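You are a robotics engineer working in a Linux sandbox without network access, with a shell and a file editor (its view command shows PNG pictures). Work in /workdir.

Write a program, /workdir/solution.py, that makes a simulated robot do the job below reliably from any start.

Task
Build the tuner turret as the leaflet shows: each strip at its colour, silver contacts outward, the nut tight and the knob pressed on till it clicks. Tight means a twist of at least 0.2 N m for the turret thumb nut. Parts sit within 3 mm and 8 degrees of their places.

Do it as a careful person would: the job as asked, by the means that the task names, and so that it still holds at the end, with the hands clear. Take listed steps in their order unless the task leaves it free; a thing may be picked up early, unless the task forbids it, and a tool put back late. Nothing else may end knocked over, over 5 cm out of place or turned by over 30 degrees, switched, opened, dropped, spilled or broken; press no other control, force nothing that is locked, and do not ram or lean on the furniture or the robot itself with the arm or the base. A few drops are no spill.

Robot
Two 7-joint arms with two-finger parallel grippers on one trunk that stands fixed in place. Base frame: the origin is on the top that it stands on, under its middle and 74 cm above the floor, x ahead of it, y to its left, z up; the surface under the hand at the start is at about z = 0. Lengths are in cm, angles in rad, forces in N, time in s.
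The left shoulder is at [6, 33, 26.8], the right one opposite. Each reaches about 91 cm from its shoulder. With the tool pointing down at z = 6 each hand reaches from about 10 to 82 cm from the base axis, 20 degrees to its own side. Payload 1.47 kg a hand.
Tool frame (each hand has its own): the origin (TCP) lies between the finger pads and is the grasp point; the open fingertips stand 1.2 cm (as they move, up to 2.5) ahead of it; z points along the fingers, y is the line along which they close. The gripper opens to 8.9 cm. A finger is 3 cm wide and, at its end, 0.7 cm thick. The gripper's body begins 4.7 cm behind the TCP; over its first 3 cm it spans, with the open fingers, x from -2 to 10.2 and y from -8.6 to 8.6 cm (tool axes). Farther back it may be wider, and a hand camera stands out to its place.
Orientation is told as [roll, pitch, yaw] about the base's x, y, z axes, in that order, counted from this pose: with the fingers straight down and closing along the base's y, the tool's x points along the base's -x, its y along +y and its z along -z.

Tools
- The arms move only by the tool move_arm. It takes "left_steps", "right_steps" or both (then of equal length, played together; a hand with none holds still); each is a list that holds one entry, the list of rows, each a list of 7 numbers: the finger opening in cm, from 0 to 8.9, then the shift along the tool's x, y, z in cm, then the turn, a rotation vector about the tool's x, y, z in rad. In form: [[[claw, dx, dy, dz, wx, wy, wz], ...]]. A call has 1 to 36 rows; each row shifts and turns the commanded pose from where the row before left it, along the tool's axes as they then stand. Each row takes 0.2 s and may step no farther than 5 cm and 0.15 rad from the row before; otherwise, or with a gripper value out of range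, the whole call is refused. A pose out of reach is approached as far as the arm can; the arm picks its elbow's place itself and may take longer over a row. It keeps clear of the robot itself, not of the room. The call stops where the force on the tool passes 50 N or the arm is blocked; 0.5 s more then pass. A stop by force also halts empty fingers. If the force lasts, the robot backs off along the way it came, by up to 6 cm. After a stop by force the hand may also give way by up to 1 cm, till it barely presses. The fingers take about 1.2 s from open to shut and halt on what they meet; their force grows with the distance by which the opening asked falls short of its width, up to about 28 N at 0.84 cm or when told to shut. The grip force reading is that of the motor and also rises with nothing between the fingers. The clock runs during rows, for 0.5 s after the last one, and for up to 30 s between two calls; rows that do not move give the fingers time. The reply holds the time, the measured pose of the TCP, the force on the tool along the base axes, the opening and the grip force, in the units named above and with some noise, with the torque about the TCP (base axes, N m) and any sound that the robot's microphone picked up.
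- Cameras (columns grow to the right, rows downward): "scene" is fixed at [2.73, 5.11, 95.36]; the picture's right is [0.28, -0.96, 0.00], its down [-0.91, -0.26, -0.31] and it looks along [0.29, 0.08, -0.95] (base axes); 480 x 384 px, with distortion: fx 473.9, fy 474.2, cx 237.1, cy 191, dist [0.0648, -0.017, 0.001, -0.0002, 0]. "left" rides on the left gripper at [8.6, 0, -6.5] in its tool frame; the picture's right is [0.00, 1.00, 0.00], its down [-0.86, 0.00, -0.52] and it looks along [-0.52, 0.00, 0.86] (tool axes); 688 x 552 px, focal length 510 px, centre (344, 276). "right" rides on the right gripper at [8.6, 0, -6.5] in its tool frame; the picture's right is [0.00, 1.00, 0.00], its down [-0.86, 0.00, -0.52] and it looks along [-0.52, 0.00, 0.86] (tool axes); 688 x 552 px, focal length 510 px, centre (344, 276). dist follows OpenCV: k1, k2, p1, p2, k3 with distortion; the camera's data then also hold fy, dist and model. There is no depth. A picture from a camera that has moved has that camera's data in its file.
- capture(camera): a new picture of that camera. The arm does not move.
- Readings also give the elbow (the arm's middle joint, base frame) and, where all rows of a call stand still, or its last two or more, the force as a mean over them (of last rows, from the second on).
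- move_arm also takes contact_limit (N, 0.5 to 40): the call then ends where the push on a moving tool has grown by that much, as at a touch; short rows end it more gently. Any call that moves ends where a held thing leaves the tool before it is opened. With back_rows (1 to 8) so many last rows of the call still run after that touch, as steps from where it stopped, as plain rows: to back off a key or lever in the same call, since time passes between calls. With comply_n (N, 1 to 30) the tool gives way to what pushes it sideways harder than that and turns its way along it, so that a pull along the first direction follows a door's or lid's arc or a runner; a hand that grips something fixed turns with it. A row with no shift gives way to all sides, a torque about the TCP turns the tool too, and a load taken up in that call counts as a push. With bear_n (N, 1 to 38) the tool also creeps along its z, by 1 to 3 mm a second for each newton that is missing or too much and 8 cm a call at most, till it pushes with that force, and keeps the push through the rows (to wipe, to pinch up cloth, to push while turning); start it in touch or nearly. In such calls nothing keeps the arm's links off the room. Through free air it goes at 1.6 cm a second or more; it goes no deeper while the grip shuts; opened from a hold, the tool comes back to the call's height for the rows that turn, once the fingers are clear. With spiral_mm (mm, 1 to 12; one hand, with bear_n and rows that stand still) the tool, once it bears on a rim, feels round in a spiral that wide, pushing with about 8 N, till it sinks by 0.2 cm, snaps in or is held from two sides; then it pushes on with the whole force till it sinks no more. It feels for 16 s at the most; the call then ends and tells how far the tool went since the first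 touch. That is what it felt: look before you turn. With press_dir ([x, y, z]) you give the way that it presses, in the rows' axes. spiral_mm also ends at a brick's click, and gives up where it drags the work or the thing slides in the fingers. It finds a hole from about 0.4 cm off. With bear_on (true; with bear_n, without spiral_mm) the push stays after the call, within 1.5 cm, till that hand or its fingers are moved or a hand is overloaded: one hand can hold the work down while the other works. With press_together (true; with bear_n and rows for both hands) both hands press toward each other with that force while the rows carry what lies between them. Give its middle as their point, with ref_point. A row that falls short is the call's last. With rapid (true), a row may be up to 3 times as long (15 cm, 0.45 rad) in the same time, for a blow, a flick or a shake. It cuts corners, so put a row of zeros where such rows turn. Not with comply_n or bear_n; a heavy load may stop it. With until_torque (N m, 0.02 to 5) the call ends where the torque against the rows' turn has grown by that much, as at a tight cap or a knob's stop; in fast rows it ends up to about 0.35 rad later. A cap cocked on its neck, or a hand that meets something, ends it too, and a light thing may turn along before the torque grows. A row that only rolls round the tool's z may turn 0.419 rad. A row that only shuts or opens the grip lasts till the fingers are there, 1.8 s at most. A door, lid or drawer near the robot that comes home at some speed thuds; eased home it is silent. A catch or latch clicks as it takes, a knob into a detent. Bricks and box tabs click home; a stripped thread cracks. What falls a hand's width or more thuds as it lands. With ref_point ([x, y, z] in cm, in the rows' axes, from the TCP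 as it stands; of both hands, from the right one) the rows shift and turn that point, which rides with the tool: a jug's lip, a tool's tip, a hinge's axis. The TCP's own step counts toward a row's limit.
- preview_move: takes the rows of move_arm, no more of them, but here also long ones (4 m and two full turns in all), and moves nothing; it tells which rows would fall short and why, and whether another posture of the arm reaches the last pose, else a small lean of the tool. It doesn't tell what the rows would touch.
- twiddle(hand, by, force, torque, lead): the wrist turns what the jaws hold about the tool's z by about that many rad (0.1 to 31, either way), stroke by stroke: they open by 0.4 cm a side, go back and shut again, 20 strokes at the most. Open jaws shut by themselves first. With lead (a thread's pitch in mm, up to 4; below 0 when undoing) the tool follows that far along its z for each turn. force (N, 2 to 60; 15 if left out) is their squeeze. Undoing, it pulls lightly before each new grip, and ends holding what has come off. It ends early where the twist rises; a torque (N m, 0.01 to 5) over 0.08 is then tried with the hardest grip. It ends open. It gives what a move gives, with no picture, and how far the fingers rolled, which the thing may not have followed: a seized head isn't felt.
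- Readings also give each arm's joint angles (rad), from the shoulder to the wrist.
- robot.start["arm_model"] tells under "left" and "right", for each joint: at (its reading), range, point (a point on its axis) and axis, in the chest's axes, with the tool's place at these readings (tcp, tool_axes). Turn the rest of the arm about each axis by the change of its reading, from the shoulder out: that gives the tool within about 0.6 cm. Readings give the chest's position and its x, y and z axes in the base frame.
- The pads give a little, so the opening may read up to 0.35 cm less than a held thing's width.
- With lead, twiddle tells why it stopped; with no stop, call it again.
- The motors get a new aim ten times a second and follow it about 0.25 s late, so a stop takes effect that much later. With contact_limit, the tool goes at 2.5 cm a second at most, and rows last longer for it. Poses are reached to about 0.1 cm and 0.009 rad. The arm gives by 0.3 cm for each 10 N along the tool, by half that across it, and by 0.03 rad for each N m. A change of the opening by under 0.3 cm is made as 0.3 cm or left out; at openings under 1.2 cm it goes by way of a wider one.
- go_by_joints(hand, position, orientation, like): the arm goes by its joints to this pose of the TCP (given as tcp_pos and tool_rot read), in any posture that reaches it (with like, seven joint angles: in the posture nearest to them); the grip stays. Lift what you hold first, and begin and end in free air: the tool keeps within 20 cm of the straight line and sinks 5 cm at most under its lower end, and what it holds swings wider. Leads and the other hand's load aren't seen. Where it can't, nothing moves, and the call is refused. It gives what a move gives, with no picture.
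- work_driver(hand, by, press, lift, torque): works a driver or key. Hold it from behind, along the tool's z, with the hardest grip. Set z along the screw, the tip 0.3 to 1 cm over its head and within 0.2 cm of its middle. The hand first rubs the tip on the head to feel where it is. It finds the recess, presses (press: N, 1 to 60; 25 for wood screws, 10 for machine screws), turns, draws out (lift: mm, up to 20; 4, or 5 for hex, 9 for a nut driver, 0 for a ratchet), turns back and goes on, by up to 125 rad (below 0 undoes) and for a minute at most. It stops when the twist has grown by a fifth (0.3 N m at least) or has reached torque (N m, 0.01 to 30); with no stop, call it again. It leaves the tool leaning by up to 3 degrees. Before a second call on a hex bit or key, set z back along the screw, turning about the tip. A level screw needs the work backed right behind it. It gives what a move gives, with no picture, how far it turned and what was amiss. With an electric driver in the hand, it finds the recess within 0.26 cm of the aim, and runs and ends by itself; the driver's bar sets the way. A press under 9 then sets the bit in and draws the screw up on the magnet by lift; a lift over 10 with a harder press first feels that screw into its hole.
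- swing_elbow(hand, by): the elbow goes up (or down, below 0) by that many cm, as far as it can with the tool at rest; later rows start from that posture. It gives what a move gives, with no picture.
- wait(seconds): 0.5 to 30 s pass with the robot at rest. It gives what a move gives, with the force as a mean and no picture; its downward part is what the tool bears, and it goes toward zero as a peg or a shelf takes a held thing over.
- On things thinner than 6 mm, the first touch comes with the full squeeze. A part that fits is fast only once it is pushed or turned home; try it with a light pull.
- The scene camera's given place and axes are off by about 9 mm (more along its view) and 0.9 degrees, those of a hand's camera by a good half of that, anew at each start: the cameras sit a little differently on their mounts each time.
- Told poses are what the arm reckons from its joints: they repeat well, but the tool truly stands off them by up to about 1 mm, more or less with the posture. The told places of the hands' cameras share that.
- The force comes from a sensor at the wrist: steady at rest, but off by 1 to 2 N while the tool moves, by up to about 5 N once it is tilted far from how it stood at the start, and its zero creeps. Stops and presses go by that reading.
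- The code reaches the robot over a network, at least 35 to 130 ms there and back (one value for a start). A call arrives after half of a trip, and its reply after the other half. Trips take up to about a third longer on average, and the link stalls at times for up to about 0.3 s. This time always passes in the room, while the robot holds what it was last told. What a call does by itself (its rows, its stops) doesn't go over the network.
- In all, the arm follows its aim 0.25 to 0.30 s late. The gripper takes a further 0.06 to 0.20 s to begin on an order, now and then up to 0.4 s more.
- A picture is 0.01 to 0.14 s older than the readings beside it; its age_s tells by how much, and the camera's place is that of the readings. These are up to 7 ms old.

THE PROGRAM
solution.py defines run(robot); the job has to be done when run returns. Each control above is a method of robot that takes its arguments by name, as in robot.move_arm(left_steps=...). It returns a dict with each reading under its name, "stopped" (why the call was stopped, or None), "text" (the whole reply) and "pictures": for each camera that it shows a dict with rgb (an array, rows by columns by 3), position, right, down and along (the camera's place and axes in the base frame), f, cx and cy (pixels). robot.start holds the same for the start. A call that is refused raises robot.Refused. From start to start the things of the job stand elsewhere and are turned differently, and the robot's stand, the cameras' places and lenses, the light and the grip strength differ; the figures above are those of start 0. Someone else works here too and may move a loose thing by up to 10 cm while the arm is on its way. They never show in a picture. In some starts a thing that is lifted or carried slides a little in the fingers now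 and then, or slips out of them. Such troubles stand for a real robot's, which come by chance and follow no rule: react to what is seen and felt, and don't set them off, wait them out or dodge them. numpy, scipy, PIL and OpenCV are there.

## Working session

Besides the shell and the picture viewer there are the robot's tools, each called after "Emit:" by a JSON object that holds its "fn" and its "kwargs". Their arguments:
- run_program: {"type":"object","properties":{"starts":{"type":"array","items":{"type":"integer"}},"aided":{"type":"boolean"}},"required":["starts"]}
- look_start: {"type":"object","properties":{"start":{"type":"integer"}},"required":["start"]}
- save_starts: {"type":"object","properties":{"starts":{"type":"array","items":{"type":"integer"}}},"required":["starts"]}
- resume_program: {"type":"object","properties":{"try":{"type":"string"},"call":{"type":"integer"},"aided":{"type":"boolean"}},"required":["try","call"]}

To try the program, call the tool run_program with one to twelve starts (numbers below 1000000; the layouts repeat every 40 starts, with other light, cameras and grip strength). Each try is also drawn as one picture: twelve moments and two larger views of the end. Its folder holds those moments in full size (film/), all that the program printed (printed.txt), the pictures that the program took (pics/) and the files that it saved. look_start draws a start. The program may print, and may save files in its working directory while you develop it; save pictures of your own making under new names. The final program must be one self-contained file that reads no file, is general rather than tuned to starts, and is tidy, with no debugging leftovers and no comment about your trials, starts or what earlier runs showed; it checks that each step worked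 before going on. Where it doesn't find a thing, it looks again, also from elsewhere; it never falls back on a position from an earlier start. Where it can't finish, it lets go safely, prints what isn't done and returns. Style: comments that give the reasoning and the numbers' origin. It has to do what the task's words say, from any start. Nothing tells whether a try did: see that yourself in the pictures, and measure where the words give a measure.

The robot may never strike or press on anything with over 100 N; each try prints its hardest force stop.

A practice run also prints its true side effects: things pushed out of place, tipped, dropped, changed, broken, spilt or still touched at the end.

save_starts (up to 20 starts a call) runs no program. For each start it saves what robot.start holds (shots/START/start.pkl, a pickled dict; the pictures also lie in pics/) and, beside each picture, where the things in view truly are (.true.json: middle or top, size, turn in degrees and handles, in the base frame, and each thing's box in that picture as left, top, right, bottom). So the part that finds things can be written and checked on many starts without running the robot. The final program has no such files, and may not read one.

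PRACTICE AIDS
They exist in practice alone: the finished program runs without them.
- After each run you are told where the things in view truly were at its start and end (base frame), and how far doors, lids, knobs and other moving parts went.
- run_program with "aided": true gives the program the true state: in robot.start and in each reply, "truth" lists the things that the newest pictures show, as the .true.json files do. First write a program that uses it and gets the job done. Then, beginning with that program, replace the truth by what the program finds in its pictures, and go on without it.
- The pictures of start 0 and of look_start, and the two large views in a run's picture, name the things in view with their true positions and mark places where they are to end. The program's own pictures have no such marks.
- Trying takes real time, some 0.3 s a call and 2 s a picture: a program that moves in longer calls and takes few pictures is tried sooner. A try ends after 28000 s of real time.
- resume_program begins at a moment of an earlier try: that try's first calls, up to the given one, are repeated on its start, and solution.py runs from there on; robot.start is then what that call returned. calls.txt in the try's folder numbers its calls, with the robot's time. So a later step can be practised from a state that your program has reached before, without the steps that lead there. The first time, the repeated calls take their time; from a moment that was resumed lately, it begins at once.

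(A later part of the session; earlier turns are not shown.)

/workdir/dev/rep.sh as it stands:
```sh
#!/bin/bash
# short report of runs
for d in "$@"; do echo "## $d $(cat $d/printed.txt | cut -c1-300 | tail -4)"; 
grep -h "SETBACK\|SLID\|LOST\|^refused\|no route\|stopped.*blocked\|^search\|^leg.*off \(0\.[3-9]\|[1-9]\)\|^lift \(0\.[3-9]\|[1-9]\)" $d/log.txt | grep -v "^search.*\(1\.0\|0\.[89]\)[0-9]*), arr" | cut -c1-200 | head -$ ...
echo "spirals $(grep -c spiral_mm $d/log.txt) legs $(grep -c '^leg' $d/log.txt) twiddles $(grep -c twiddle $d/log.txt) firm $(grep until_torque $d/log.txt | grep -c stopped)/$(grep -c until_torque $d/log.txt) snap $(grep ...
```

Emit:
{"fn": "run_program", "kwargs": {"starts": [136,147,148,153,154,155,156,157,158,159,145,160], "aided": true}}

```text
start 136: the program ran to its end; ended at 1084 s after 622 calls; force stops 0; side effects: none; picture: runs/044_start136/film.png
truly, at the start (base frame, cm): red channel strip middle [30.1, 17.5, 3.9], turned -85.0 degrees; orange channel strip middle [24.2, 29.0, 3.9], turned -85.0 degrees; yellow channel strip middle [29.5, 25.5, 3.9], turned -85.0 degrees; green channel strip middle [34.8, 21.9, 3.9], turned -85.0 degrees; blue channel strip middle [25.1, 17.1, 3.9], turned -85.0 degrees; purple channel strip middle [34.1, 29.9, 3.9], turned -85.0 degrees; grey channel strip middle [24.5, 25.1, 3.9], turned -85.0 degrees; white channel strip middle [29.8, 21.5, 3.9], turned -85.0 degrees; brown channel strip middle [35.1, 17.9, 3.9], turned -85.0 degrees; black channel strip middle [29.1, 29.5, 3.9], turned -85.0 degrees; pink channel strip middle [34.4, 25.9, 3.9], turned -85.0 degrees; teal channel strip middle [24.8, 21.1, 3.9], turned -85.0 degrees; retaining plate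 middle [10.2, -1.3, 0.7], turned -94.0 degrees; detent star middle [39.7, -26.1, 0.6], turned -23.0 degrees; nylon collar middle [27.3, -8.2, 0.5], turned -124.0 degrees; turret thumb nut middle [19.0, -7.5, 0.7], turned -151.0 degrees
truly, at the end (base frame, cm): red channel strip middle [18.7, 3.0, 6.2], turned -90.0 degrees; orange channel strip middle [19.2, 4.6, 6.2], turned -116.0 degrees; yellow channel strip middle [20.4, 5.8, 6.2], turned -150.0 degrees; green channel strip middle [22.0, 6.3, 6.2], turned 179.0 degrees; blue channel strip middle [23.7, 5.8, 6.2], turned 151.0 degrees; purple channel strip middle [24.8, 4.7, 6.2], turned 120.0 degrees; grey channel strip middle [25.3, 3.0, 6.2], turned 89.0 degrees; white channel strip middle [24.9, 1.4, 6.2], turned 60.0 degrees; brown channel strip middle [23.6, 0.1, 6.2], turned 30.0 degrees; black channel strip middle [22.0, -0.3, 6.2], turned 0.0 degrees; pink channel strip middle [20.3, 0.2, 6.2], turned -29.0 degrees; teal channel strip middle [19.2, 1.3, 6.2], turned -62.0 degrees; retaining plate middle [22.0, 3.0, 10.4], turned -67.0 degrees; detent star middle [22.0, 3.0, 11.6], turned 29.0 degrees; turret thumb nut middle [22.0, 3.0, 13.9], turned -167.0 degrees; channel knob middle [22.0, 3.0, 15.8], turned 140.0 degrees

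start 147: the program ran to its end; ended at 1582 s after 863 calls; force stops 0; side effects: none; picture: runs/044_start147/film.png
truly, at the start (base frame, cm): red channel strip middle [19.9, 22.5, 3.9], turned -112.0 degrees; orange channel strip middle [19.8, 35.5, 3.9], turned -112.0 degrees; yellow channel strip middle [22.9, 29.9, 3.9], turned -112.0 degrees; green channel strip middle [26.0, 24.3, 3.9], turned -112.0 degrees; blue channel strip middle [15.2, 24.4, 3.9], turned -112.0 degrees; purple channel strip middle [29.1, 31.7, 3.9], turned -112.0 degrees; white channel strip middle [21.4, 26.2, 3.9], turned -112.0 degrees; brown channel strip middle [24.5, 20.6, 3.9], turned -112.0 degrees; black channel strip middle [24.4, 33.6, 3.9], turned -112.0 degrees; pink channel strip middle [27.5, 28.0, 3.9], turned -112.0 degrees; teal channel strip middle [16.8, 28.1, 3.9], turned -112.0 degrees; retaining plate middle [26.5, -5.1, 0.7], turned -78.0 degrees; detent star middle [17.9, -9.7, 0.6], turned 179.0 degrees; nylon collar middle [33.9, -7.9, 0.5], turned -58.0 degrees; turret thumb nut middle [9.8, 9.7, 0.7], turned 127.0 degrees; channel knob middle [9.9, -12.1, 1.0], turned 159.0 degrees
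truly, at the end (base frame, cm): red channel strip middle [18.7, 8.0, 6.2], turned -89.0 degrees; orange channel strip middle [19.1, 9.6, 6.2], turned -120.0 degrees; yellow channel strip middle [20.3, 10.9, 6.2], turned -150.0 degrees; green channel strip middle [22.0, 11.3, 6.2], turned -180.0 degrees; blue channel strip middle [23.6, 10.9, 6.2], turned 151.0 degrees; purple channel strip middle [24.9, 9.6, 6.2], turned 118.0 degrees; grey channel strip middle [25.3, 8.0, 6.2], turned 92.0 degrees; white channel strip middle [24.9, 6.4, 6.2], turned 60.0 degrees; brown channel strip middle [23.7, 5.1, 6.2], turned 29.0 degrees; black channel strip middle [22.0, 4.7, 6.2], turned 0.0 degrees; pink channel strip middle [20.4, 5.2, 6.2], turned -30.0 degrees; teal channel strip middle [19.1, 6.3, 6.2], turned -61.0 degrees; retaining plate middle [22.0, 8.0, 10.4], turned -48.0 degrees; detent star middle [22.0, 8.0, 11.6], turned -151.0 degrees; turret thumb nut middle [22.0, 8.0, 13.9], turned 114.0 degrees; channel knob middle [22.0, 8.0, 15.8], turned 156.0 degrees

start 148: the program ran to its end; ended at 1065 s after 598 calls; force stops 0; side effects: none; picture: runs/044_start148/film.png
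truly, at the start (base frame, cm): red channel strip middle [34.5, 21.9, 3.9], turned -88.0 degrees; orange channel strip middle [29.2, 33.7, 3.9], turned -88.0 degrees; yellow channel strip middle [34.3, 29.9, 3.9], turned -88.0 degrees; green channel strip middle [39.4, 26.0, 3.9], turned -88.0 degrees; blue channel strip middle [29.5, 21.7, 3.9], turned -88.0 degrees; purple channel strip middle [39.2, 34.0, 3.9], turned -88.0 degrees; grey channel strip middle [29.3, 29.7, 3.9], turned -88.0 degrees; white channel strip middle [34.4, 25.9, 3.9], turned -88.0 degrees; brown channel strip middle [39.5, 22.0, 3.9], turned -88.0 degrees; black channel strip middle [34.2, 33.9, 3.9], turned -88.0 degrees; pink channel strip middle [39.3, 30.0, 3.9], turned -88.0 degrees; teal channel strip middle [29.4, 25.7, 3.9], turned -88.0 degrees; retaining plate middle [27.8, -7.0, 0.7], turned -79.0 degrees; detent star middle [38.1, -21.2, 0.6], turned -170.0 degrees; nylon collar middle [17.0, 12.8, 0.5], turned 156.0 degrees; turret thumb nut middle [11.9, 4.6, 0.7], turned 139.0 degrees
truly, at the end (base frame, cm): red channel strip middle [23.7, 8.0, 6.2], turned -90.0 degrees; orange channel strip middle [24.1, 9.6, 6.2], turned -120.0 degrees; yellow channel strip middle [25.3, 10.9, 6.2], turned -150.0 degrees; green channel strip middle [27.0, 11.3, 6.2], turned -180.0 degrees; blue channel strip middle [28.6, 10.9, 6.2], turned 151.0 degrees; purple channel strip middle [29.8, 9.7, 6.2], turned 119.0 degrees; grey channel strip middle [30.3, 8.0, 6.2], turned 89.0 degrees; white channel strip middle [29.9, 6.4, 6.2], turned 62.0 degrees; brown channel strip middle [28.6, 5.2, 6.2], turned 31.0 degrees; black channel strip middle [27.0, 4.7, 6.2], turned 1.0 degrees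; pink channel strip middle [25.3, 5.2, 6.2], turned -29.0 degrees; teal channel strip middle [24.2, 6.4, 6.2], turned -60.0 degrees; retaining plate middle [27.0, 8.1, 10.4], turned -52.0 degrees; detent star middle [27.0, 8.0, 11.6], turned -121.0 degrees; nylon collar middle [27.0, 8.0, 12.7], turned 156.0 degrees; turret thumb nut middle [27.0, 8.0, 13.9], turned 123.0 degrees

start 153: the program ran to its end; ended at 1249 s after 714 calls; force stops 0; side effects: none; picture: runs/044_start153/film.png
truly, at the start (base frame, cm): red channel strip middle [18.2, 48.0, 3.9], turned -109.0 degrees; orange channel strip middle [17.4, 61.0, 3.9], turned -109.0 degrees; yellow channel strip middle [20.8, 55.6, 3.9], turned -109.0 degrees; green channel strip middle [24.2, 50.1, 3.9], turned -109.0 degrees; blue channel strip middle [13.4, 49.7, 3.9], turned -109.0 degrees; purple channel strip middle [26.8, 57.7, 3.9], turned -109.0 degrees; grey channel strip middle [16.1, 57.2, 3.9], turned -109.0 degrees; white channel strip middle [19.5, 51.8, 3.9], turned -109.0 degrees; brown channel strip middle [22.9, 46.4, 3.9], turned -109.0 degrees; black channel strip middle [22.1, 59.3, 3.9], turned -109.0 degrees; pink channel strip middle [25.5, 53.9, 3.9], turned -109.0 degrees; teal channel strip middle [14.8, 53.4, 3.9], turned -109.0 degrees; retaining plate middle [34.8, 34.0, 0.7], turned 90.0 degrees; detent star middle [19.9, 16.8, 0.6], turned -95.0 degrees; turret thumb nut middle [13.9, 14.6, 0.7], turned 73.0 degrees; channel knob middle [27.3, 9.6, 1.0], turned -18.0 degrees
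truly, at the end (base frame, cm): red channel strip middle [18.7, 33.0, 6.2], turned -89.0 degrees; green channel strip middle [22.0, 36.3, 6.2], turned -178.0 degrees; blue channel strip middle [23.6, 35.9, 6.2], turned 150.0 degrees; purple channel strip middle [24.8, 34.6, 6.2], turned 120.0 degrees; grey channel strip middle [25.3, 33.0, 6.2], turned 90.0 degrees; white channel strip middle [24.9, 31.4, 6.2], turned 60.0 degrees; brown channel strip middle [23.7, 30.1, 6.2], turned 29.0 degrees; black channel strip middle [22.0, 29.7, 6.2], turned 3.0 degrees; pink channel strip middle [20.4, 30.2, 6.2], turned -30.0 degrees; teal channel strip middle [19.1, 31.3, 6.2], turned -60.0 degrees; retaining plate middle [22.0, 32.9, 10.4], turned 97.0 degrees; detent star middle [22.0, 33.0, 11.6], turned -61.0 degrees; nylon collar middle [22.1, 33.0, 12.7], turned -66.0 degrees; turret thumb nut middle [22.0, 33.0, 13.9], turned 121.0 degrees; channel knob middle [22.0, 33.0, 15.8], turned 39.0 degrees

start 154: the program ran to its end; ended at 456 s after 260 calls; force stops 0; side effects: none; picture: runs/044_start154/film.png
truly, at the start (base frame, cm): red channel strip middle [29.4, 24.0, 3.9], turned -94.0 degrees; orange channel strip middle [25.2, 36.3, 3.9], turned -94.0 degrees; yellow channel strip middle [29.9, 31.9, 3.9], turned -94.0 degrees; green channel strip middle [34.6, 27.6, 3.9], turned -94.0 degrees; blue channel strip middle [24.4, 24.3, 3.9], turned -94.0 degrees; purple channel strip middle [35.2, 35.6, 3.9], turned -94.0 degrees; grey channel strip middle [24.9, 32.3, 3.9], turned -94.0 degrees; white channel strip middle [29.6, 28.0, 3.9], turned -94.0 degrees; brown channel strip middle [34.4, 23.6, 3.9], turned -94.0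 degrees; black channel strip middle [30.2, 35.9, 3.9], turned -94.0 degrees; pink channel strip middle [34.9, 31.6, 3.9], turned -94.0 degrees; teal channel strip middle [24.6, 28.3, 3.9], turned -94.0 degrees; retaining plate middle [28.8, -11.3, 0.7], turned -168.0 degrees; detent star middle [31.7, -19.5, 0.6], turned 4.0 degrees; nylon collar middle [39.5, -8.7, 0.5], turned -48.0 degrees; turret thumb nut middle [13.3, 4.8, 0.7], turned 64.0 degrees
truly, at the end (base frame, cm): red channel strip middle [23.7, 8.0, 6.2], turned -89.0 degrees; orange channel strip middle [24.1, 9.6, 6.2], turned -120.0 degrees; yellow channel strip middle [25.3, 10.8, 6.2], turned -149.0 degrees; green channel strip middle [31.1, 10.8, 1.8], turned -152.0 degrees; blue channel strip middle [24.4, 24.3, 3.9], turned -94.0 degrees; purple channel strip middle [35.1, 35.6, 3.9], turned -94.0 degrees; grey channel strip middle [24.9, 32.3, 3.9], turned -94.0 degrees; white channel strip middle [29.6, 27.9, 3.9], turned -94.0 degrees; brown channel strip middle [34.4, 23.6, 3.9], turned -94.0 degrees; black channel strip middle [30.2, 35.9, 3.9], turned -94.0 degrees; pink channel strip middle [34.9, 31.6, 3.9], turned -94.0 degrees; teal channel strip middle [24.6, 28.3, 3.9], turned -94.0 degrees; retaining plate middle [28.8, -11.3, 0.7], turned -168.0 degrees; detent star middle [31.7, -19.5, 0.6], turned 4.0 degrees; nylon collar middle [39.5, -8.7, 0.5], turned -48.0 degrees; turret thumb nut middle [13.3, 4.8, 0.7], turned 64.0 degrees
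Stopped: the fingers can't get at the green strip. Not done: green strip, blue strip, purple strip, grey strip, white strip, brown strip, black strip, pink strip, teal strip, retaining plate, detent star, nylon collar, thumb nut, knob

start 155: the program ran to its end; ended at 1040 s after 618 calls; force stops 0; side effects: none; picture: runs/044_start155/film.png
truly, at the start (base frame, cm): red channel strip middle [18.0, 42.8, 3.9], turned -87.0 degrees; orange channel strip middle [12.4, 54.5, 3.9], turned -87.0 degrees; yellow channel strip middle [17.6, 50.8, 3.9], turned -87.0 degrees; green channel strip middle [22.7, 47.0, 3.9], turned -87.0 degrees; blue channel strip middle [13.0, 42.6, 3.9], turned -87.0 degrees; purple channel strip middle [22.3, 55.0, 3.9], turned -87.0 degrees; grey channel strip middle [12.6, 50.5, 3.9], turned -87.0 degrees; white channel strip middle [17.8, 46.8, 3.9], turned -87.0 degrees; brown channel strip middle [22.9, 43.1, 3.9], turned -87.0 degrees; black channel strip middle [17.3, 54.8, 3.9], turned -87.0 degrees; pink channel strip middle [22.5, 51.0, 3.9], turned -87.0 degrees; teal channel strip middle [12.8, 46.5, 3.9], turned -87.0 degrees; retaining plate middle [34.2, 44.6, 0.7], turned -1.0 degrees; detent star middle [40.6, 33.7, 0.6], turned -136.0 degrees; nylon collar middle [19.5, 16.1, 0.5], turned -46.0 degrees; turret thumb nut middle [18.3, 7.9, 0.7], turned -143.0 degrees
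truly, at the end (base frame, cm): red channel strip middle [23.7, 28.1, 6.2], turned -91.0 degrees; orange channel strip middle [24.1, 29.7, 6.2], turned -118.0 degrees; blue channel strip middle [28.6, 30.9, 6.2], turned 150.0 degrees; purple channel strip middle [29.8, 29.7, 6.2], turned 122.0 degrees; grey channel strip middle [30.3, 28.1, 6.2], turned 91.0 degrees; white channel strip middle [29.9, 26.4, 6.2], turned 61.0 degrees; brown channel strip middle [28.7, 25.2, 6.2], turned 31.0 degrees; black channel strip middle [27.0, 24.8, 6.2], turned 0.0 degrees; pink channel strip middle [25.4, 25.2, 6.2], turned -29.0 degrees; teal channel strip middle [24.2, 26.4, 6.2], turned -60.0 degrees; retaining plate middle [27.0, 28.1, 10.4], turned 8.0 degrees; detent star middle [27.0, 28.1, 11.6], turned -121.0 degrees; nylon collar middle [27.0, 28.1, 12.7], turned -19.0 degrees; turret thumb nut middle [27.0, 28.1, 13.9], turned -128.0 degrees; channel knob middle [27.0, 28.1, 15.8], turned -19.0 degrees

start 156: the program ran to its end; ended at 1071 s after 604 calls; force stops 0; side effects: none; picture: runs/044_start156/film.png
truly, at the start (base frame, cm): red channel strip middle [25.4, 22.8, 3.9], turned -97.0 degrees; orange channel strip middle [21.9, 35.3, 3.9], turned -97.0 degrees; yellow channel strip middle [26.4, 30.8, 3.9], turned -97.0 degrees; green channel strip middle [30.8, 26.2, 3.9], turned -97.0 degrees; blue channel strip middle [20.4, 23.4, 3.9], turned -97.0 degrees; purple channel strip middle [31.8, 34.1, 3.9], turned -97.0 degrees; grey channel strip middle [21.4, 31.4, 3.9], turned -97.0 degrees; white channel strip middle [25.9, 26.8, 3.9], turned -97.0 degrees; brown channel strip middle [30.3, 22.2, 3.9], turned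 -97.0 degrees; black channel strip middle [26.8, 34.7, 3.9], turned -97.0 degrees; pink channel strip middle [31.3, 30.2, 3.9], turned -97.0 degrees; teal channel strip middle [20.9, 27.4, 3.9], turned -97.0 degrees; retaining plate middle [39.6, 15.7, 0.7], turned 122.0 degrees; detent star middle [41.9, -8.8, 0.6], turned -6.0 degrees; nylon collar middle [32.7, -9.7, 0.5], turned 85.0 degrees; turret thumb nut middle [11.8, -8.6, 0.7], turned 177.0 degrees
truly, at the end (base frame, cm): red channel strip middle [23.7, 8.0, 6.2], turned -91.0 degrees; orange channel strip middle [24.1, 9.7, 6.2], turned -120.0 degrees; yellow channel strip middle [25.3, 10.9, 6.2], turned -150.0 degrees; green channel strip middle [27.1, 11.2, 6.2], turned 180.0 degrees; blue channel strip middle [28.6, 10.9, 6.2], turned 150.0 degrees; purple channel strip middle [29.8, 9.6, 6.2], turned 121.0 degrees; grey channel strip middle [30.3, 8.0, 6.2], turned 90.0 degrees; white channel strip middle [29.9, 6.4, 6.2], turned 58.0 degrees; brown channel strip middle [28.7, 5.1, 6.2], turned 29.0 degrees; black channel strip middle [27.0, 4.7, 6.2], turned 2.0 degrees; pink channel strip middle [25.3, 5.1, 6.2], turned -28.0 degrees; teal channel strip middle [24.2, 6.4, 6.2], turned -60.0 degrees; retaining plate middle [27.0, 8.0, 10.4], turned 120.0 degrees; detent star middle [27.0, 8.0, 11.6], turned 28.0 degrees; nylon collar middle [27.0, 7.9, 12.7], turned 113.0 degrees; turret thumb nut middle [27.0, 8.0, 13.9], turned 102.0 degrees

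start 157: the program ran to its end; ended at 1002 s after 603 calls; force stops 0; side effects: none; picture: runs/044_start157/film.png
truly, at the start (base frame, cm): red channel strip middle [15.9, 45.2, 3.9], turned -83.0 degrees; orange channel strip middle [9.6, 56.5, 3.9], turned -83.0 degrees; yellow channel strip middle [15.0, 53.1, 3.9], turned -83.0 degrees; green channel strip middle [20.4, 49.7, 3.9], turned -83.0 degrees; blue channel strip middle [10.9, 44.6, 3.9], turned -83.0 degrees; purple channel strip middle [19.5, 57.7, 3.9], turned -83.0 degrees; grey channel strip middle [10.0, 52.6, 3.9], turned -83.0 degrees; white channel strip middle [15.5, 49.2, 3.9], turned -83.0 degrees; brown channel strip middle [20.9, 45.8, 3.9], turned -83.0 degrees; black channel strip middle [14.6, 57.1, 3.9], turned -83.0 degrees; pink channel strip middle [20.0, 53.7, 3.9], turned -83.0 degrees; teal channel strip middle [10.5, 48.6, 3.9], turned -83.0 degrees; retaining plate middle [22.4, 19.4, 0.7], turned -98.0 degrees; detent star middle [35.2, 25.7, 0.6], turned 160.0 degrees; turret thumb nut middle [5.8, 19.4, 0.7], turned 48.0 degrees; channel knob middle [31.9, 16.4, 1.0], turned 87.0 degrees
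truly, at the end (base frame, cm): red channel strip middle [18.7, 33.0, 6.2], turned -89.0 degrees; yellow channel strip middle [20.4, 35.8, 6.2], turned -150.0 degrees; green channel strip middle [22.1, 36.3, 6.2], turned -180.0 degrees; blue channel strip middle [23.6, 35.9, 6.2], turned 150.0 degrees; purple channel strip middle [24.9, 34.6, 6.2], turned 120.0 degrees; grey channel strip middle [25.3, 33.0, 6.2], turned 90.0 degrees; white channel strip middle [24.9, 31.4, 6.2], turned 60.0 degrees; brown channel strip middle [23.7, 30.2, 6.2], turned 30.0 degrees; black channel strip middle [22.0, 29.7, 6.2], turned -1.0 degrees; pink channel strip middle [20.4, 30.1, 6.2], turned -30.0 degrees; teal channel strip middle [19.1, 31.4, 6.2], turned -60.0 degrees; retaining plate middle [22.0, 33.0, 10.4], turned -82.0 degrees; detent star middle [22.0, 33.0, 11.6], turned 149.0 degrees; nylon collar middle [22.0, 33.0, 12.7], turned -17.0 degrees; turret thumb nut middle [22.0, 33.0, 13.9], turned 64.0 degrees; channel knob middle [22.0, 33.0, 15.8], turned 87.0 degrees

start 158: the program ran to its end; ended at 1165 s after 695 calls; force stops 0; side effects: none; picture: runs/044_start158/film.png
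truly, at the start (base frame, cm): red channel strip middle [27.3, 39.1, 3.9], turned -60.0 degrees; orange channel strip middle [17.0, 47.0, 3.9], turned -60.0 degrees; yellow channel strip middle [23.3, 46.0, 3.9], turned -60.0 degrees; green channel strip middle [29.7, 45.1, 3.9], turned -60.0 degrees; blue channel strip middle [23.0, 36.6, 3.9], turned -60.0 degrees; purple channel strip middle [25.6, 52.0, 3.9], turned -60.0 degrees; grey channel strip middle [19.0, 43.5, 3.9], turned -60.0 degrees; white channel strip middle [25.3, 42.6, 3.9], turned -60.0 degrees; brown channel strip middle [31.7, 41.6, 3.9], turned -60.0 degrees; black channel strip middle [21.3, 49.5, 3.9], turned -60.0 degrees; pink channel strip middle [27.7, 48.5, 3.9], turned -60.0 degrees; teal channel strip middle [21.0, 40.1, 3.9], turned -60.0 degrees; retaining plate middle [28.2, 5.9, 0.7], turned 60.0 degrees; detent star middle [36.5, 28.3, 0.6], turned 92.0 degrees; nylon collar middle [31.7, 15.3, 0.5], turned 142.0 degrees; turret thumb nut middle [5.1, 19.0, 0.7], turned -49.0 degrees
truly, at the end (base frame, cm): green channel strip middle [22.0, 26.3, 6.2], turned 179.0 degrees; blue channel strip middle [23.6, 25.9, 6.2], turned 148.0 degrees; purple channel strip middle [24.8, 24.6, 6.2], turned 120.0 degrees; grey channel strip middle [25.3, 23.0, 6.2], turned 90.0 degrees; white channel strip middle [24.9, 21.4, 6.2], turned 61.0 degrees; brown channel strip middle [23.7, 20.2, 6.2], turned 30.0 degrees; black channel strip middle [22.0, 19.7, 6.2], turned -1.0 degrees; pink channel strip middle [20.4, 20.1, 6.2], turned -29.0 degrees; teal channel strip middle [19.1, 21.4, 6.2], turned -59.0 degrees; retaining plate middle [22.0, 23.0, 10.4], turned 89.0 degrees;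 detent star middle [22.0, 23.0, 11.6], turned 91.0 degrees; nylon collar middle [22.0, 23.0, 12.7], turned 170.0 degrees; channel knob middle [22.0, 23.0, 15.8], turned -39.0 degrees

start 159: the program ran to its end; ended at 1093 s after 619 calls; force stops 0; side effects: none; picture: runs/044_start159/film.png
truly, at the start (base frame, cm): red channel strip middle [22.9, 19.4, 3.9], turned -92.0 degrees; yellow channel strip middle [23.2, 27.4, 3.9], turned -92.0 degrees; green channel strip middle [28.1, 23.2, 3.9], turned -92.0 degrees; blue channel strip middle [17.9, 19.6, 3.9], turned -92.0 degrees; purple channel strip middle [28.4, 31.2, 3.9], turned -92.0 degrees; grey channel strip middle [18.2, 27.6, 3.9], turned -92.0 degrees; white channel strip middle [23.1, 23.4, 3.9], turned -92.0 degrees; brown channel strip middle [27.9, 19.2, 3.9], turned -92.0 degrees; black channel strip middle [23.4, 31.4, 3.9], turned -92.0 degrees; pink channel strip middle [28.2, 27.2, 3.9], turned -92.0 degrees; teal channel strip middle [18.1, 23.6, 3.9], turned -92.0 degrees; retaining plate middle [34.8, 5.7, 0.7], turned 124.0 degrees; detent star middle [29.6, -5.1, 0.6], turned 137.0 degrees; nylon collar middle [9.2, 15.1, 0.5], turned 115.0 degrees; turret thumb nut middle [7.0, 5.0, 0.7], turned 61.0 degrees; channel knob middle [11.8, -16.6, 1.0], turned 128.0 degrees
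truly, at the end (base frame, cm): red channel strip middle [18.7, 8.0, 6.2], turned -90.0 degrees; orange channel strip middle [19.1, 9.7, 6.2], turned -121.0 degrees; yellow channel strip middle [20.4, 10.8, 6.2], turned -150.0 degrees; green channel strip middle [22.0, 11.3, 6.2], turned -176.0 degrees; blue channel strip middle [23.7, 10.8, 6.2], turned 150.0 degrees; purple channel strip middle [24.9, 9.7, 6.2], turned 120.0 degrees; grey channel strip middle [25.3, 8.0, 6.2], turned 90.0 degrees; white channel strip middle [24.9, 6.3, 6.2], turned 60.0 degrees; brown channel strip middle [23.7, 5.2, 6.2], turned 32.0 degrees; black channel strip middle [22.0, 4.7, 6.2], turned 3.0 degrees; pink channel strip middle [20.4, 5.1, 6.2], turned -30.0 degrees; teal channel strip middle [19.1, 6.4, 6.2], turned -56.0 degrees; retaining plate middle [22.0, 8.0, 10.4], turned 126.0 degrees; detent star middle [22.0, 8.0, 11.6], turned 178.0 degrees; nylon collar middle [22.0, 8.0, 12.7], turned 83.0 degrees; turret thumb nut middle [22.0, 8.0, 13.9], turned 47.0 degrees

start 145: the program ran to its end; ended at 1168 s after 685 calls; force stops 0; side effects: none; picture: runs/044_start145/film.png
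truly, at the start (base frame, cm): red channel strip middle [27.6, 30.4, 3.9], turned -58.0 degrees; yellow channel strip middle [23.4, 37.3, 3.9], turned -58.0 degrees; green channel strip middle [29.8, 36.5, 3.9], turned -58.0 degrees; blue channel strip middle [23.4, 27.8, 3.9], turned -58.0 degrees; purple channel strip middle [25.6, 43.3, 3.9], turned -58.0 degrees; white channel strip middle [25.5, 33.8, 3.9], turned -58.0 degrees; brown channel strip middle [31.9, 33.1, 3.9], turned -58.0 degrees; black channel strip middle [21.3, 40.7, 3.9], turned -58.0 degrees; pink channel strip middle [27.7, 39.9, 3.9], turned -58.0 degrees; teal channel strip middle [21.3, 31.2, 3.9], turned -58.0 degrees; retaining plate middle [41.1, 15.4, 0.7], turned 157.0 degrees; detent star middle [11.7, -5.1, 0.6], turned -88.0 degrees; nylon collar middle [27.3, -15.6, 0.5], turned 11.0 degrees; turret thumb nut middle [14.2, 12.7, 0.7], turned 91.0 degrees; channel knob middle [19.5, -3.9, 1.0], turned -101.0 degrees; turret leaflet middle [59.6, 9.9, 13.3], turned -82.0 degrees
truly, at the end (base frame, cm): red channel strip middle [23.8, 13.0, 6.2], turned -90.0 degrees; orange channel strip middle [24.2, 14.6, 6.2], turned -120.0 degrees; yellow channel strip middle [25.3, 15.8, 6.2], turned -150.0 degrees; green channel strip middle [27.0, 16.3, 6.2], turned 180.0 degrees; blue channel strip middle [28.7, 15.9, 6.2], turned 150.0 degrees; purple channel strip middle [29.9, 14.6, 6.2], turned 119.0 degrees; grey channel strip middle [30.3, 13.0, 6.2], turned 90.0 degrees; white channel strip middle [29.8, 11.3, 6.2], turned 59.0 degrees; brown channel strip middle [28.6, 10.2, 6.2], turned 30.0 degrees; black channel strip middle [27.0, 9.7, 6.2], turned 1.0 degrees; pink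 channel strip middle [25.4, 10.1, 6.2], turned -30.0 degrees; teal channel strip middle [24.1, 11.3, 6.2], turned -60.0 degrees; retaining plate middle [27.0, 13.0, 10.4], turned 128.0 degrees; detent star middle [27.0, 13.0, 11.6], turned -58.0 degrees; nylon collar middle [27.0, 13.0, 12.7], turned 40.0 degrees; turret thumb nut middle [27.0, 13.0, 13.9], turned 46.0 degrees

start 160: the program ran to its end; ended at 1005 s after 585 calls; force stops 0; side effects: none; picture: runs/044_start160/film.png
truly, at the start (base frame, cm): red channel strip middle [23.5, 24.4, 3.9], turned -115.0 degrees; orange channel strip middle [24.0, 37.4, 3.9], turned -115.0 degrees; yellow channel strip middle [26.8, 31.7, 3.9], turned -115.0 degrees; green channel strip middle [29.7, 26.0, 3.9], turned -115.0 degrees; blue channel strip middle [18.9, 26.5, 3.9], turned -115.0 degrees; purple channel strip middle [33.1, 33.2, 3.9], turned -115.0 degrees; grey channel strip middle [22.3, 33.8, 3.9], turned -115.0 degrees; white channel strip middle [25.1, 28.1, 3.9], turned -115.0 degrees; brown channel strip middle [28.0, 22.3, 3.9], turned -115.0 degrees; black channel strip middle [28.5, 35.3, 3.9], turned -115.0 degrees; pink channel strip middle [31.4, 29.6, 3.9], turned -115.0 degrees; teal channel strip middle [20.6, 30.2, 3.9], turned -115.0 degrees; retaining plate middle [42.8, 8.1, 0.7], turned 145.0 degrees; detent star middle [37.6, -10.2, 0.6], turned 19.0 degrees; nylon collar middle [27.4, -4.5, 0.5], turned -37.0 degrees; turret thumb nut middle [27.7, -12.3, 0.7], turned 65.0 degrees
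truly, at the end (base frame, cm): red channel strip middle [23.7, 8.0, 6.2], turned -91.0 degrees; orange channel strip middle [24.2, 9.6, 6.2], turned -119.0 degrees; yellow channel strip middle [25.3, 10.8, 6.2], turned -153.0 degrees; green channel strip middle [27.0, 11.3, 6.2], turned -178.0 degrees; blue channel strip middle [28.7, 10.9, 6.2], turned 150.0 degrees; purple channel strip middle [29.8, 9.6, 6.2], turned 120.0 degrees; grey channel strip middle [30.3, 8.0, 6.2], turned 89.0 degrees; white channel strip middle [29.9, 6.3, 6.2], turned 58.0 degrees; brown channel strip middle [28.6, 5.1, 6.2], turned 30.0 degrees; black channel strip middle [27.0, 4.7, 6.2], turned 3.0 degrees; pink channel strip middle [25.4, 5.1, 6.2], turned -30.0 degrees; teal channel strip middle [24.2, 6.3, 6.2], turned -61.0 degrees; retaining plate middle [27.0, 8.0, 10.4], turned 142.0 degrees; detent star middle [27.0, 8.0, 11.6], turned 59.0 degrees; nylon collar middle [27.0, 8.0, 12.7], turned -39.0 degrees; channel knob middle [27.0, 8.0, 15.8], turned 144.0 degrees
```

```bash
cd /workdir; N=7 dev/rep.sh runs/044_*; grep -n "SETBACK\|SEEK\|STRAY\|stray\|handy\|LOST\|SLID" runs/044_start154/log.txt | cut -c1-260 | head -20; ls runs/044_start154 | tail -20
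```

```text
## runs/044_start136 
leg left off 0.37 [ 20.38 -12.3   95.41] 4.5
leg left off 0.56 [23.81 -7.03 98.58] 4.5
leg left off 0.41 [52.55 -4.38 49.82] 4.1
leg left off 0.76 [55.09  6.96 64.18] 1.4
lift 0.39999999999999986
leg right off 0.4 [39.85 16.13 27.86] 5.1
spirals 3 legs 180 twiddles 16 firm 3/3 snap 1 thud 0
## runs/044_start145 
SETBACK the fingers missed the retaining plate 
SLID thumb nut 758.9 move_arm [-0.12  0.03  0.34] dtilt 0 [14.3, 12.8, 2.4] open 2.6
LOST in move_arm 759.6 stopped in row 1 (right hand): the held thing left the tool; the commanded pose is now the measured one []
SETBACK the thumb nut slipped out of the fingers [14.21 12.71  3.45]
spirals 2 legs 209 twiddles 16 firm 3/3 snap 1 thud 0
## runs/044_start147 
leg left off 0.35 [54.04 34.74 66.92] 2.3
LOST in go_by_joints 398.4 stopped (left hand): the held thing left the tool; the commanded pose is now the measured one ['heard: thud']
SETBACK the white strip slipped out of the fingers [26.04 11.7  17.89]
SLID white strip 505.4 move_arm [-0.43 -0.02  2.67] dtilt 90 [25.5, 16.8, 2.7] open 0.81
SLID white strip 508.7 go_by_joints [-0.44 -0.1   2.68] dtilt 87 [28.7, 15.8, 18.6] open 0.81
SLID white strip 511.3 go_by_joints [-0.46 -0.06  2.66] dtilt 90 [35.4, 9.6, 18.7] open 0.81
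leg left off 0.46 [44.3  12.05 60.07] 3.5
spirals 3 legs 312 twiddles 16 firm 3/3 snap 1 thud 2
## runs/044_start148 
search knob (np.float64(0.754315972328186), array([11.27, -6.2 ,  0.  ]))
leg right off 0.3 [26.96  8.03 20.9 ] 4.6
leg right off 0.6 [26.97  7.99 21.2 ] 4.5
spirals 6 legs 159 twiddles 16 firm 3/3 snap 1 thud 0
## runs/044_start153 
leg left off 0.43 [54.06 39.64 80.88] 2.4
LOST in go_by_joints 311.9 stopped (left hand): the held thing left the tool; the commanded pose is now the measured one ['heard: thud']
SETBACK the grey strip slipped out of the fingers [25.82 35.22 18.1 ]
SLID grey strip 423.5 move_arm [0.13 0.02 2.69] dtilt 82 [31.5, 34.5, 2.5] open 6.8
SLID grey strip 427.0 go_by_joints [ 0.09 -0.02  2.74] dtilt 71 [34.8, 32.8, 27.5] open 6.8
SLID grey strip 428.5 go_by_joints [ 0.11 -0.04  2.72] dtilt 51 [36.3, 26.7, 30.3] open 6.8
SLID grey strip 429.9 go_by_joints [ 0.07 -0.01  2.65] dtilt 42 [36.7, 19.0, 26.8] open 6.8
spirals 2 legs 231 twiddles 16 firm 3/3 snap 1 thud 1
## runs/044_start154 Stopped: the fingers can't get at the green strip. Not done: green strip, blue strip, purple strip, grey strip, white strip, brown strip, black strip, pink strip, teal strip, retaining plate, detent star, nylon collar, thumb nut, knob
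leg left off 0.41 [55.68 26.75 76.04] 0.4
search detent star (np.float64(0.6391582489013672), array([ 31.73, -19.65,   0.  ]))
LOST in go_by_joints 294.3 stopped (left hand): the held thing left the tool; the commanded pose is now the measured one []
SETBACK the green strip slipped out of the fingers [27.98 12.33 18.09]
spirals 1 legs 129 twiddles 0 firm 0/0 snap 0 thud 0
## runs/044_start155 
SETBACK the fingers missed the knob 
spirals 3 legs 168 twiddles 16 firm 3/3 snap 1 thud 0
## runs/044_start156 
leg left off 0.36 [51.9   1.95 52.44] 3.8
SETBACK the fingers missed the detent star 
spirals 1 legs 162 twiddles 16 firm 3/3 snap 1 thud 0
## runs/044_start157 
spirals 1 legs 185 twiddles 16 firm 3/3 snap 1 thud 0
## runs/044_start158 
SLID nylon collar 687.2 move_arm [-0.25  0.1   0.01] dtilt 0 [31.6, 15.3, 18.6] open 1.56
SLID thumb nut 738.1 go_by_joints [-0.07 -0.    0.31] dtilt 0 [21.9, 23.0, 18.4] open 2.52
LOST in go_by_joints 1027.5 stopped (right hand): the held thing left the tool; the commanded pose is now the measured one ['heard: thud']
SETBACK the knob slipped out of the fingers [10.99 11.82 25.4 ]
spirals 0 legs 247 twiddles 16 firm 3/3 snap 1 thud 1
## runs/044_start159 
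leg left off 0.51 [36.35 23.96 78.33] 3.1
leg left off 0.86 [45.89 22.23 77.19] 4.4
leg left off 0.39 [50.67 21.22 75.97] 4.4
search detent star (np.float64(0.7154825925827026), array([29.36, -4.93,  0.  ]))
spirals 1 legs 191 twiddles 16 firm 3/3 snap 1 thud 0
## runs/044_start160 
leg left off 0.39 [54.08 33.65 59.85] 2.7
leg left off 0.34 [51.15  1.75 49.95] 4.3
leg right off 0.36 [27.  8. 21.] 5.3
spirals 0 legs 159 twiddles 16 firm 3/3 snap 1 thud 0
236:LOST in go_by_joints 294.3 stopped (left hand): the held thing left the tool; the commanded pose is now the measured one []
237:SETBACK the green strip slipped out of the fingers [27.98 12.33 18.09]
260:SEEK green strip 18 [27.98, 12.33, 2.0] 3
261:stray tries [(1.67, 2, [31.02, 10.87, 1.81, 5.2, 1.5], False), (1.63, 2, [31.2, 10.6, 1.81, 2.05, 1.5], False), (1.62, 2, [30.91, 11.08, 1.81, 8.36, 1.5], False)]
277:SEEK green strip 3 [31.02, 10.87, 1.81] 3
278:stray tries [(1.6, 2, [31.09, 10.74, 1.81, 5.2, 1.5], False), (1.49, 0, [31.03, 10.8, 2.0, 5.2, 1.57], False), (1.47, 2, [31.13, 10.65, 1.81, 8.32, 1.5], False)]
295:SEEK green strip 18 [49.98, 12.33, 2.0] 2
296:stray tries [(2.2, 2, [31.17, 10.75, 1.81, 5.2, 1.5], False), (1.96, 2, [31.24, 10.63, 1.81, 8.33, 1.5], False), (1.84, 0, [31.06, 10.8, 2.0, 5.21, 1.57], False)]
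312:SEEK green strip 3 [31.17, 10.75, 1.81] 3
313:stray tries [(1.9, 2, [31.15, 10.67, 1.81, 5.2, 1.5], False), (1.75, 0, [31.11, 10.72, 2.0, 5.2, 1.57], False), (1.72, 2, [31.24, 10.52, 1.81, 2.05, 1.5], False)]
314:STRAY green strip score 1.9 side 2 hole False [31.15 10.67  1.81  5.2   1.5 ] err [ 0.05 -0.13  0.01] tilt 86 86
315:handy [34.8 -4.4  0. ] [88, 238, 178, 328]
v029_left_green.pkl
v029_left_green.png
v030_left_green.pkl
v030_left_green.png
v031_left_green.pkl
v031_left_green.png
v032_left_green.pkl
v032_left_green.png
v033_left_green.pkl
v033_left_green.png
v034_right_green.pkl
v034_right_green.png
v035_right_green.pkl
v035_right_green.png
v036_right_green.pkl
v036_right_green.png
v037_right_green.pkl
v037_right_green.png
v038_right_green.pkl
v038_right_green.png
```

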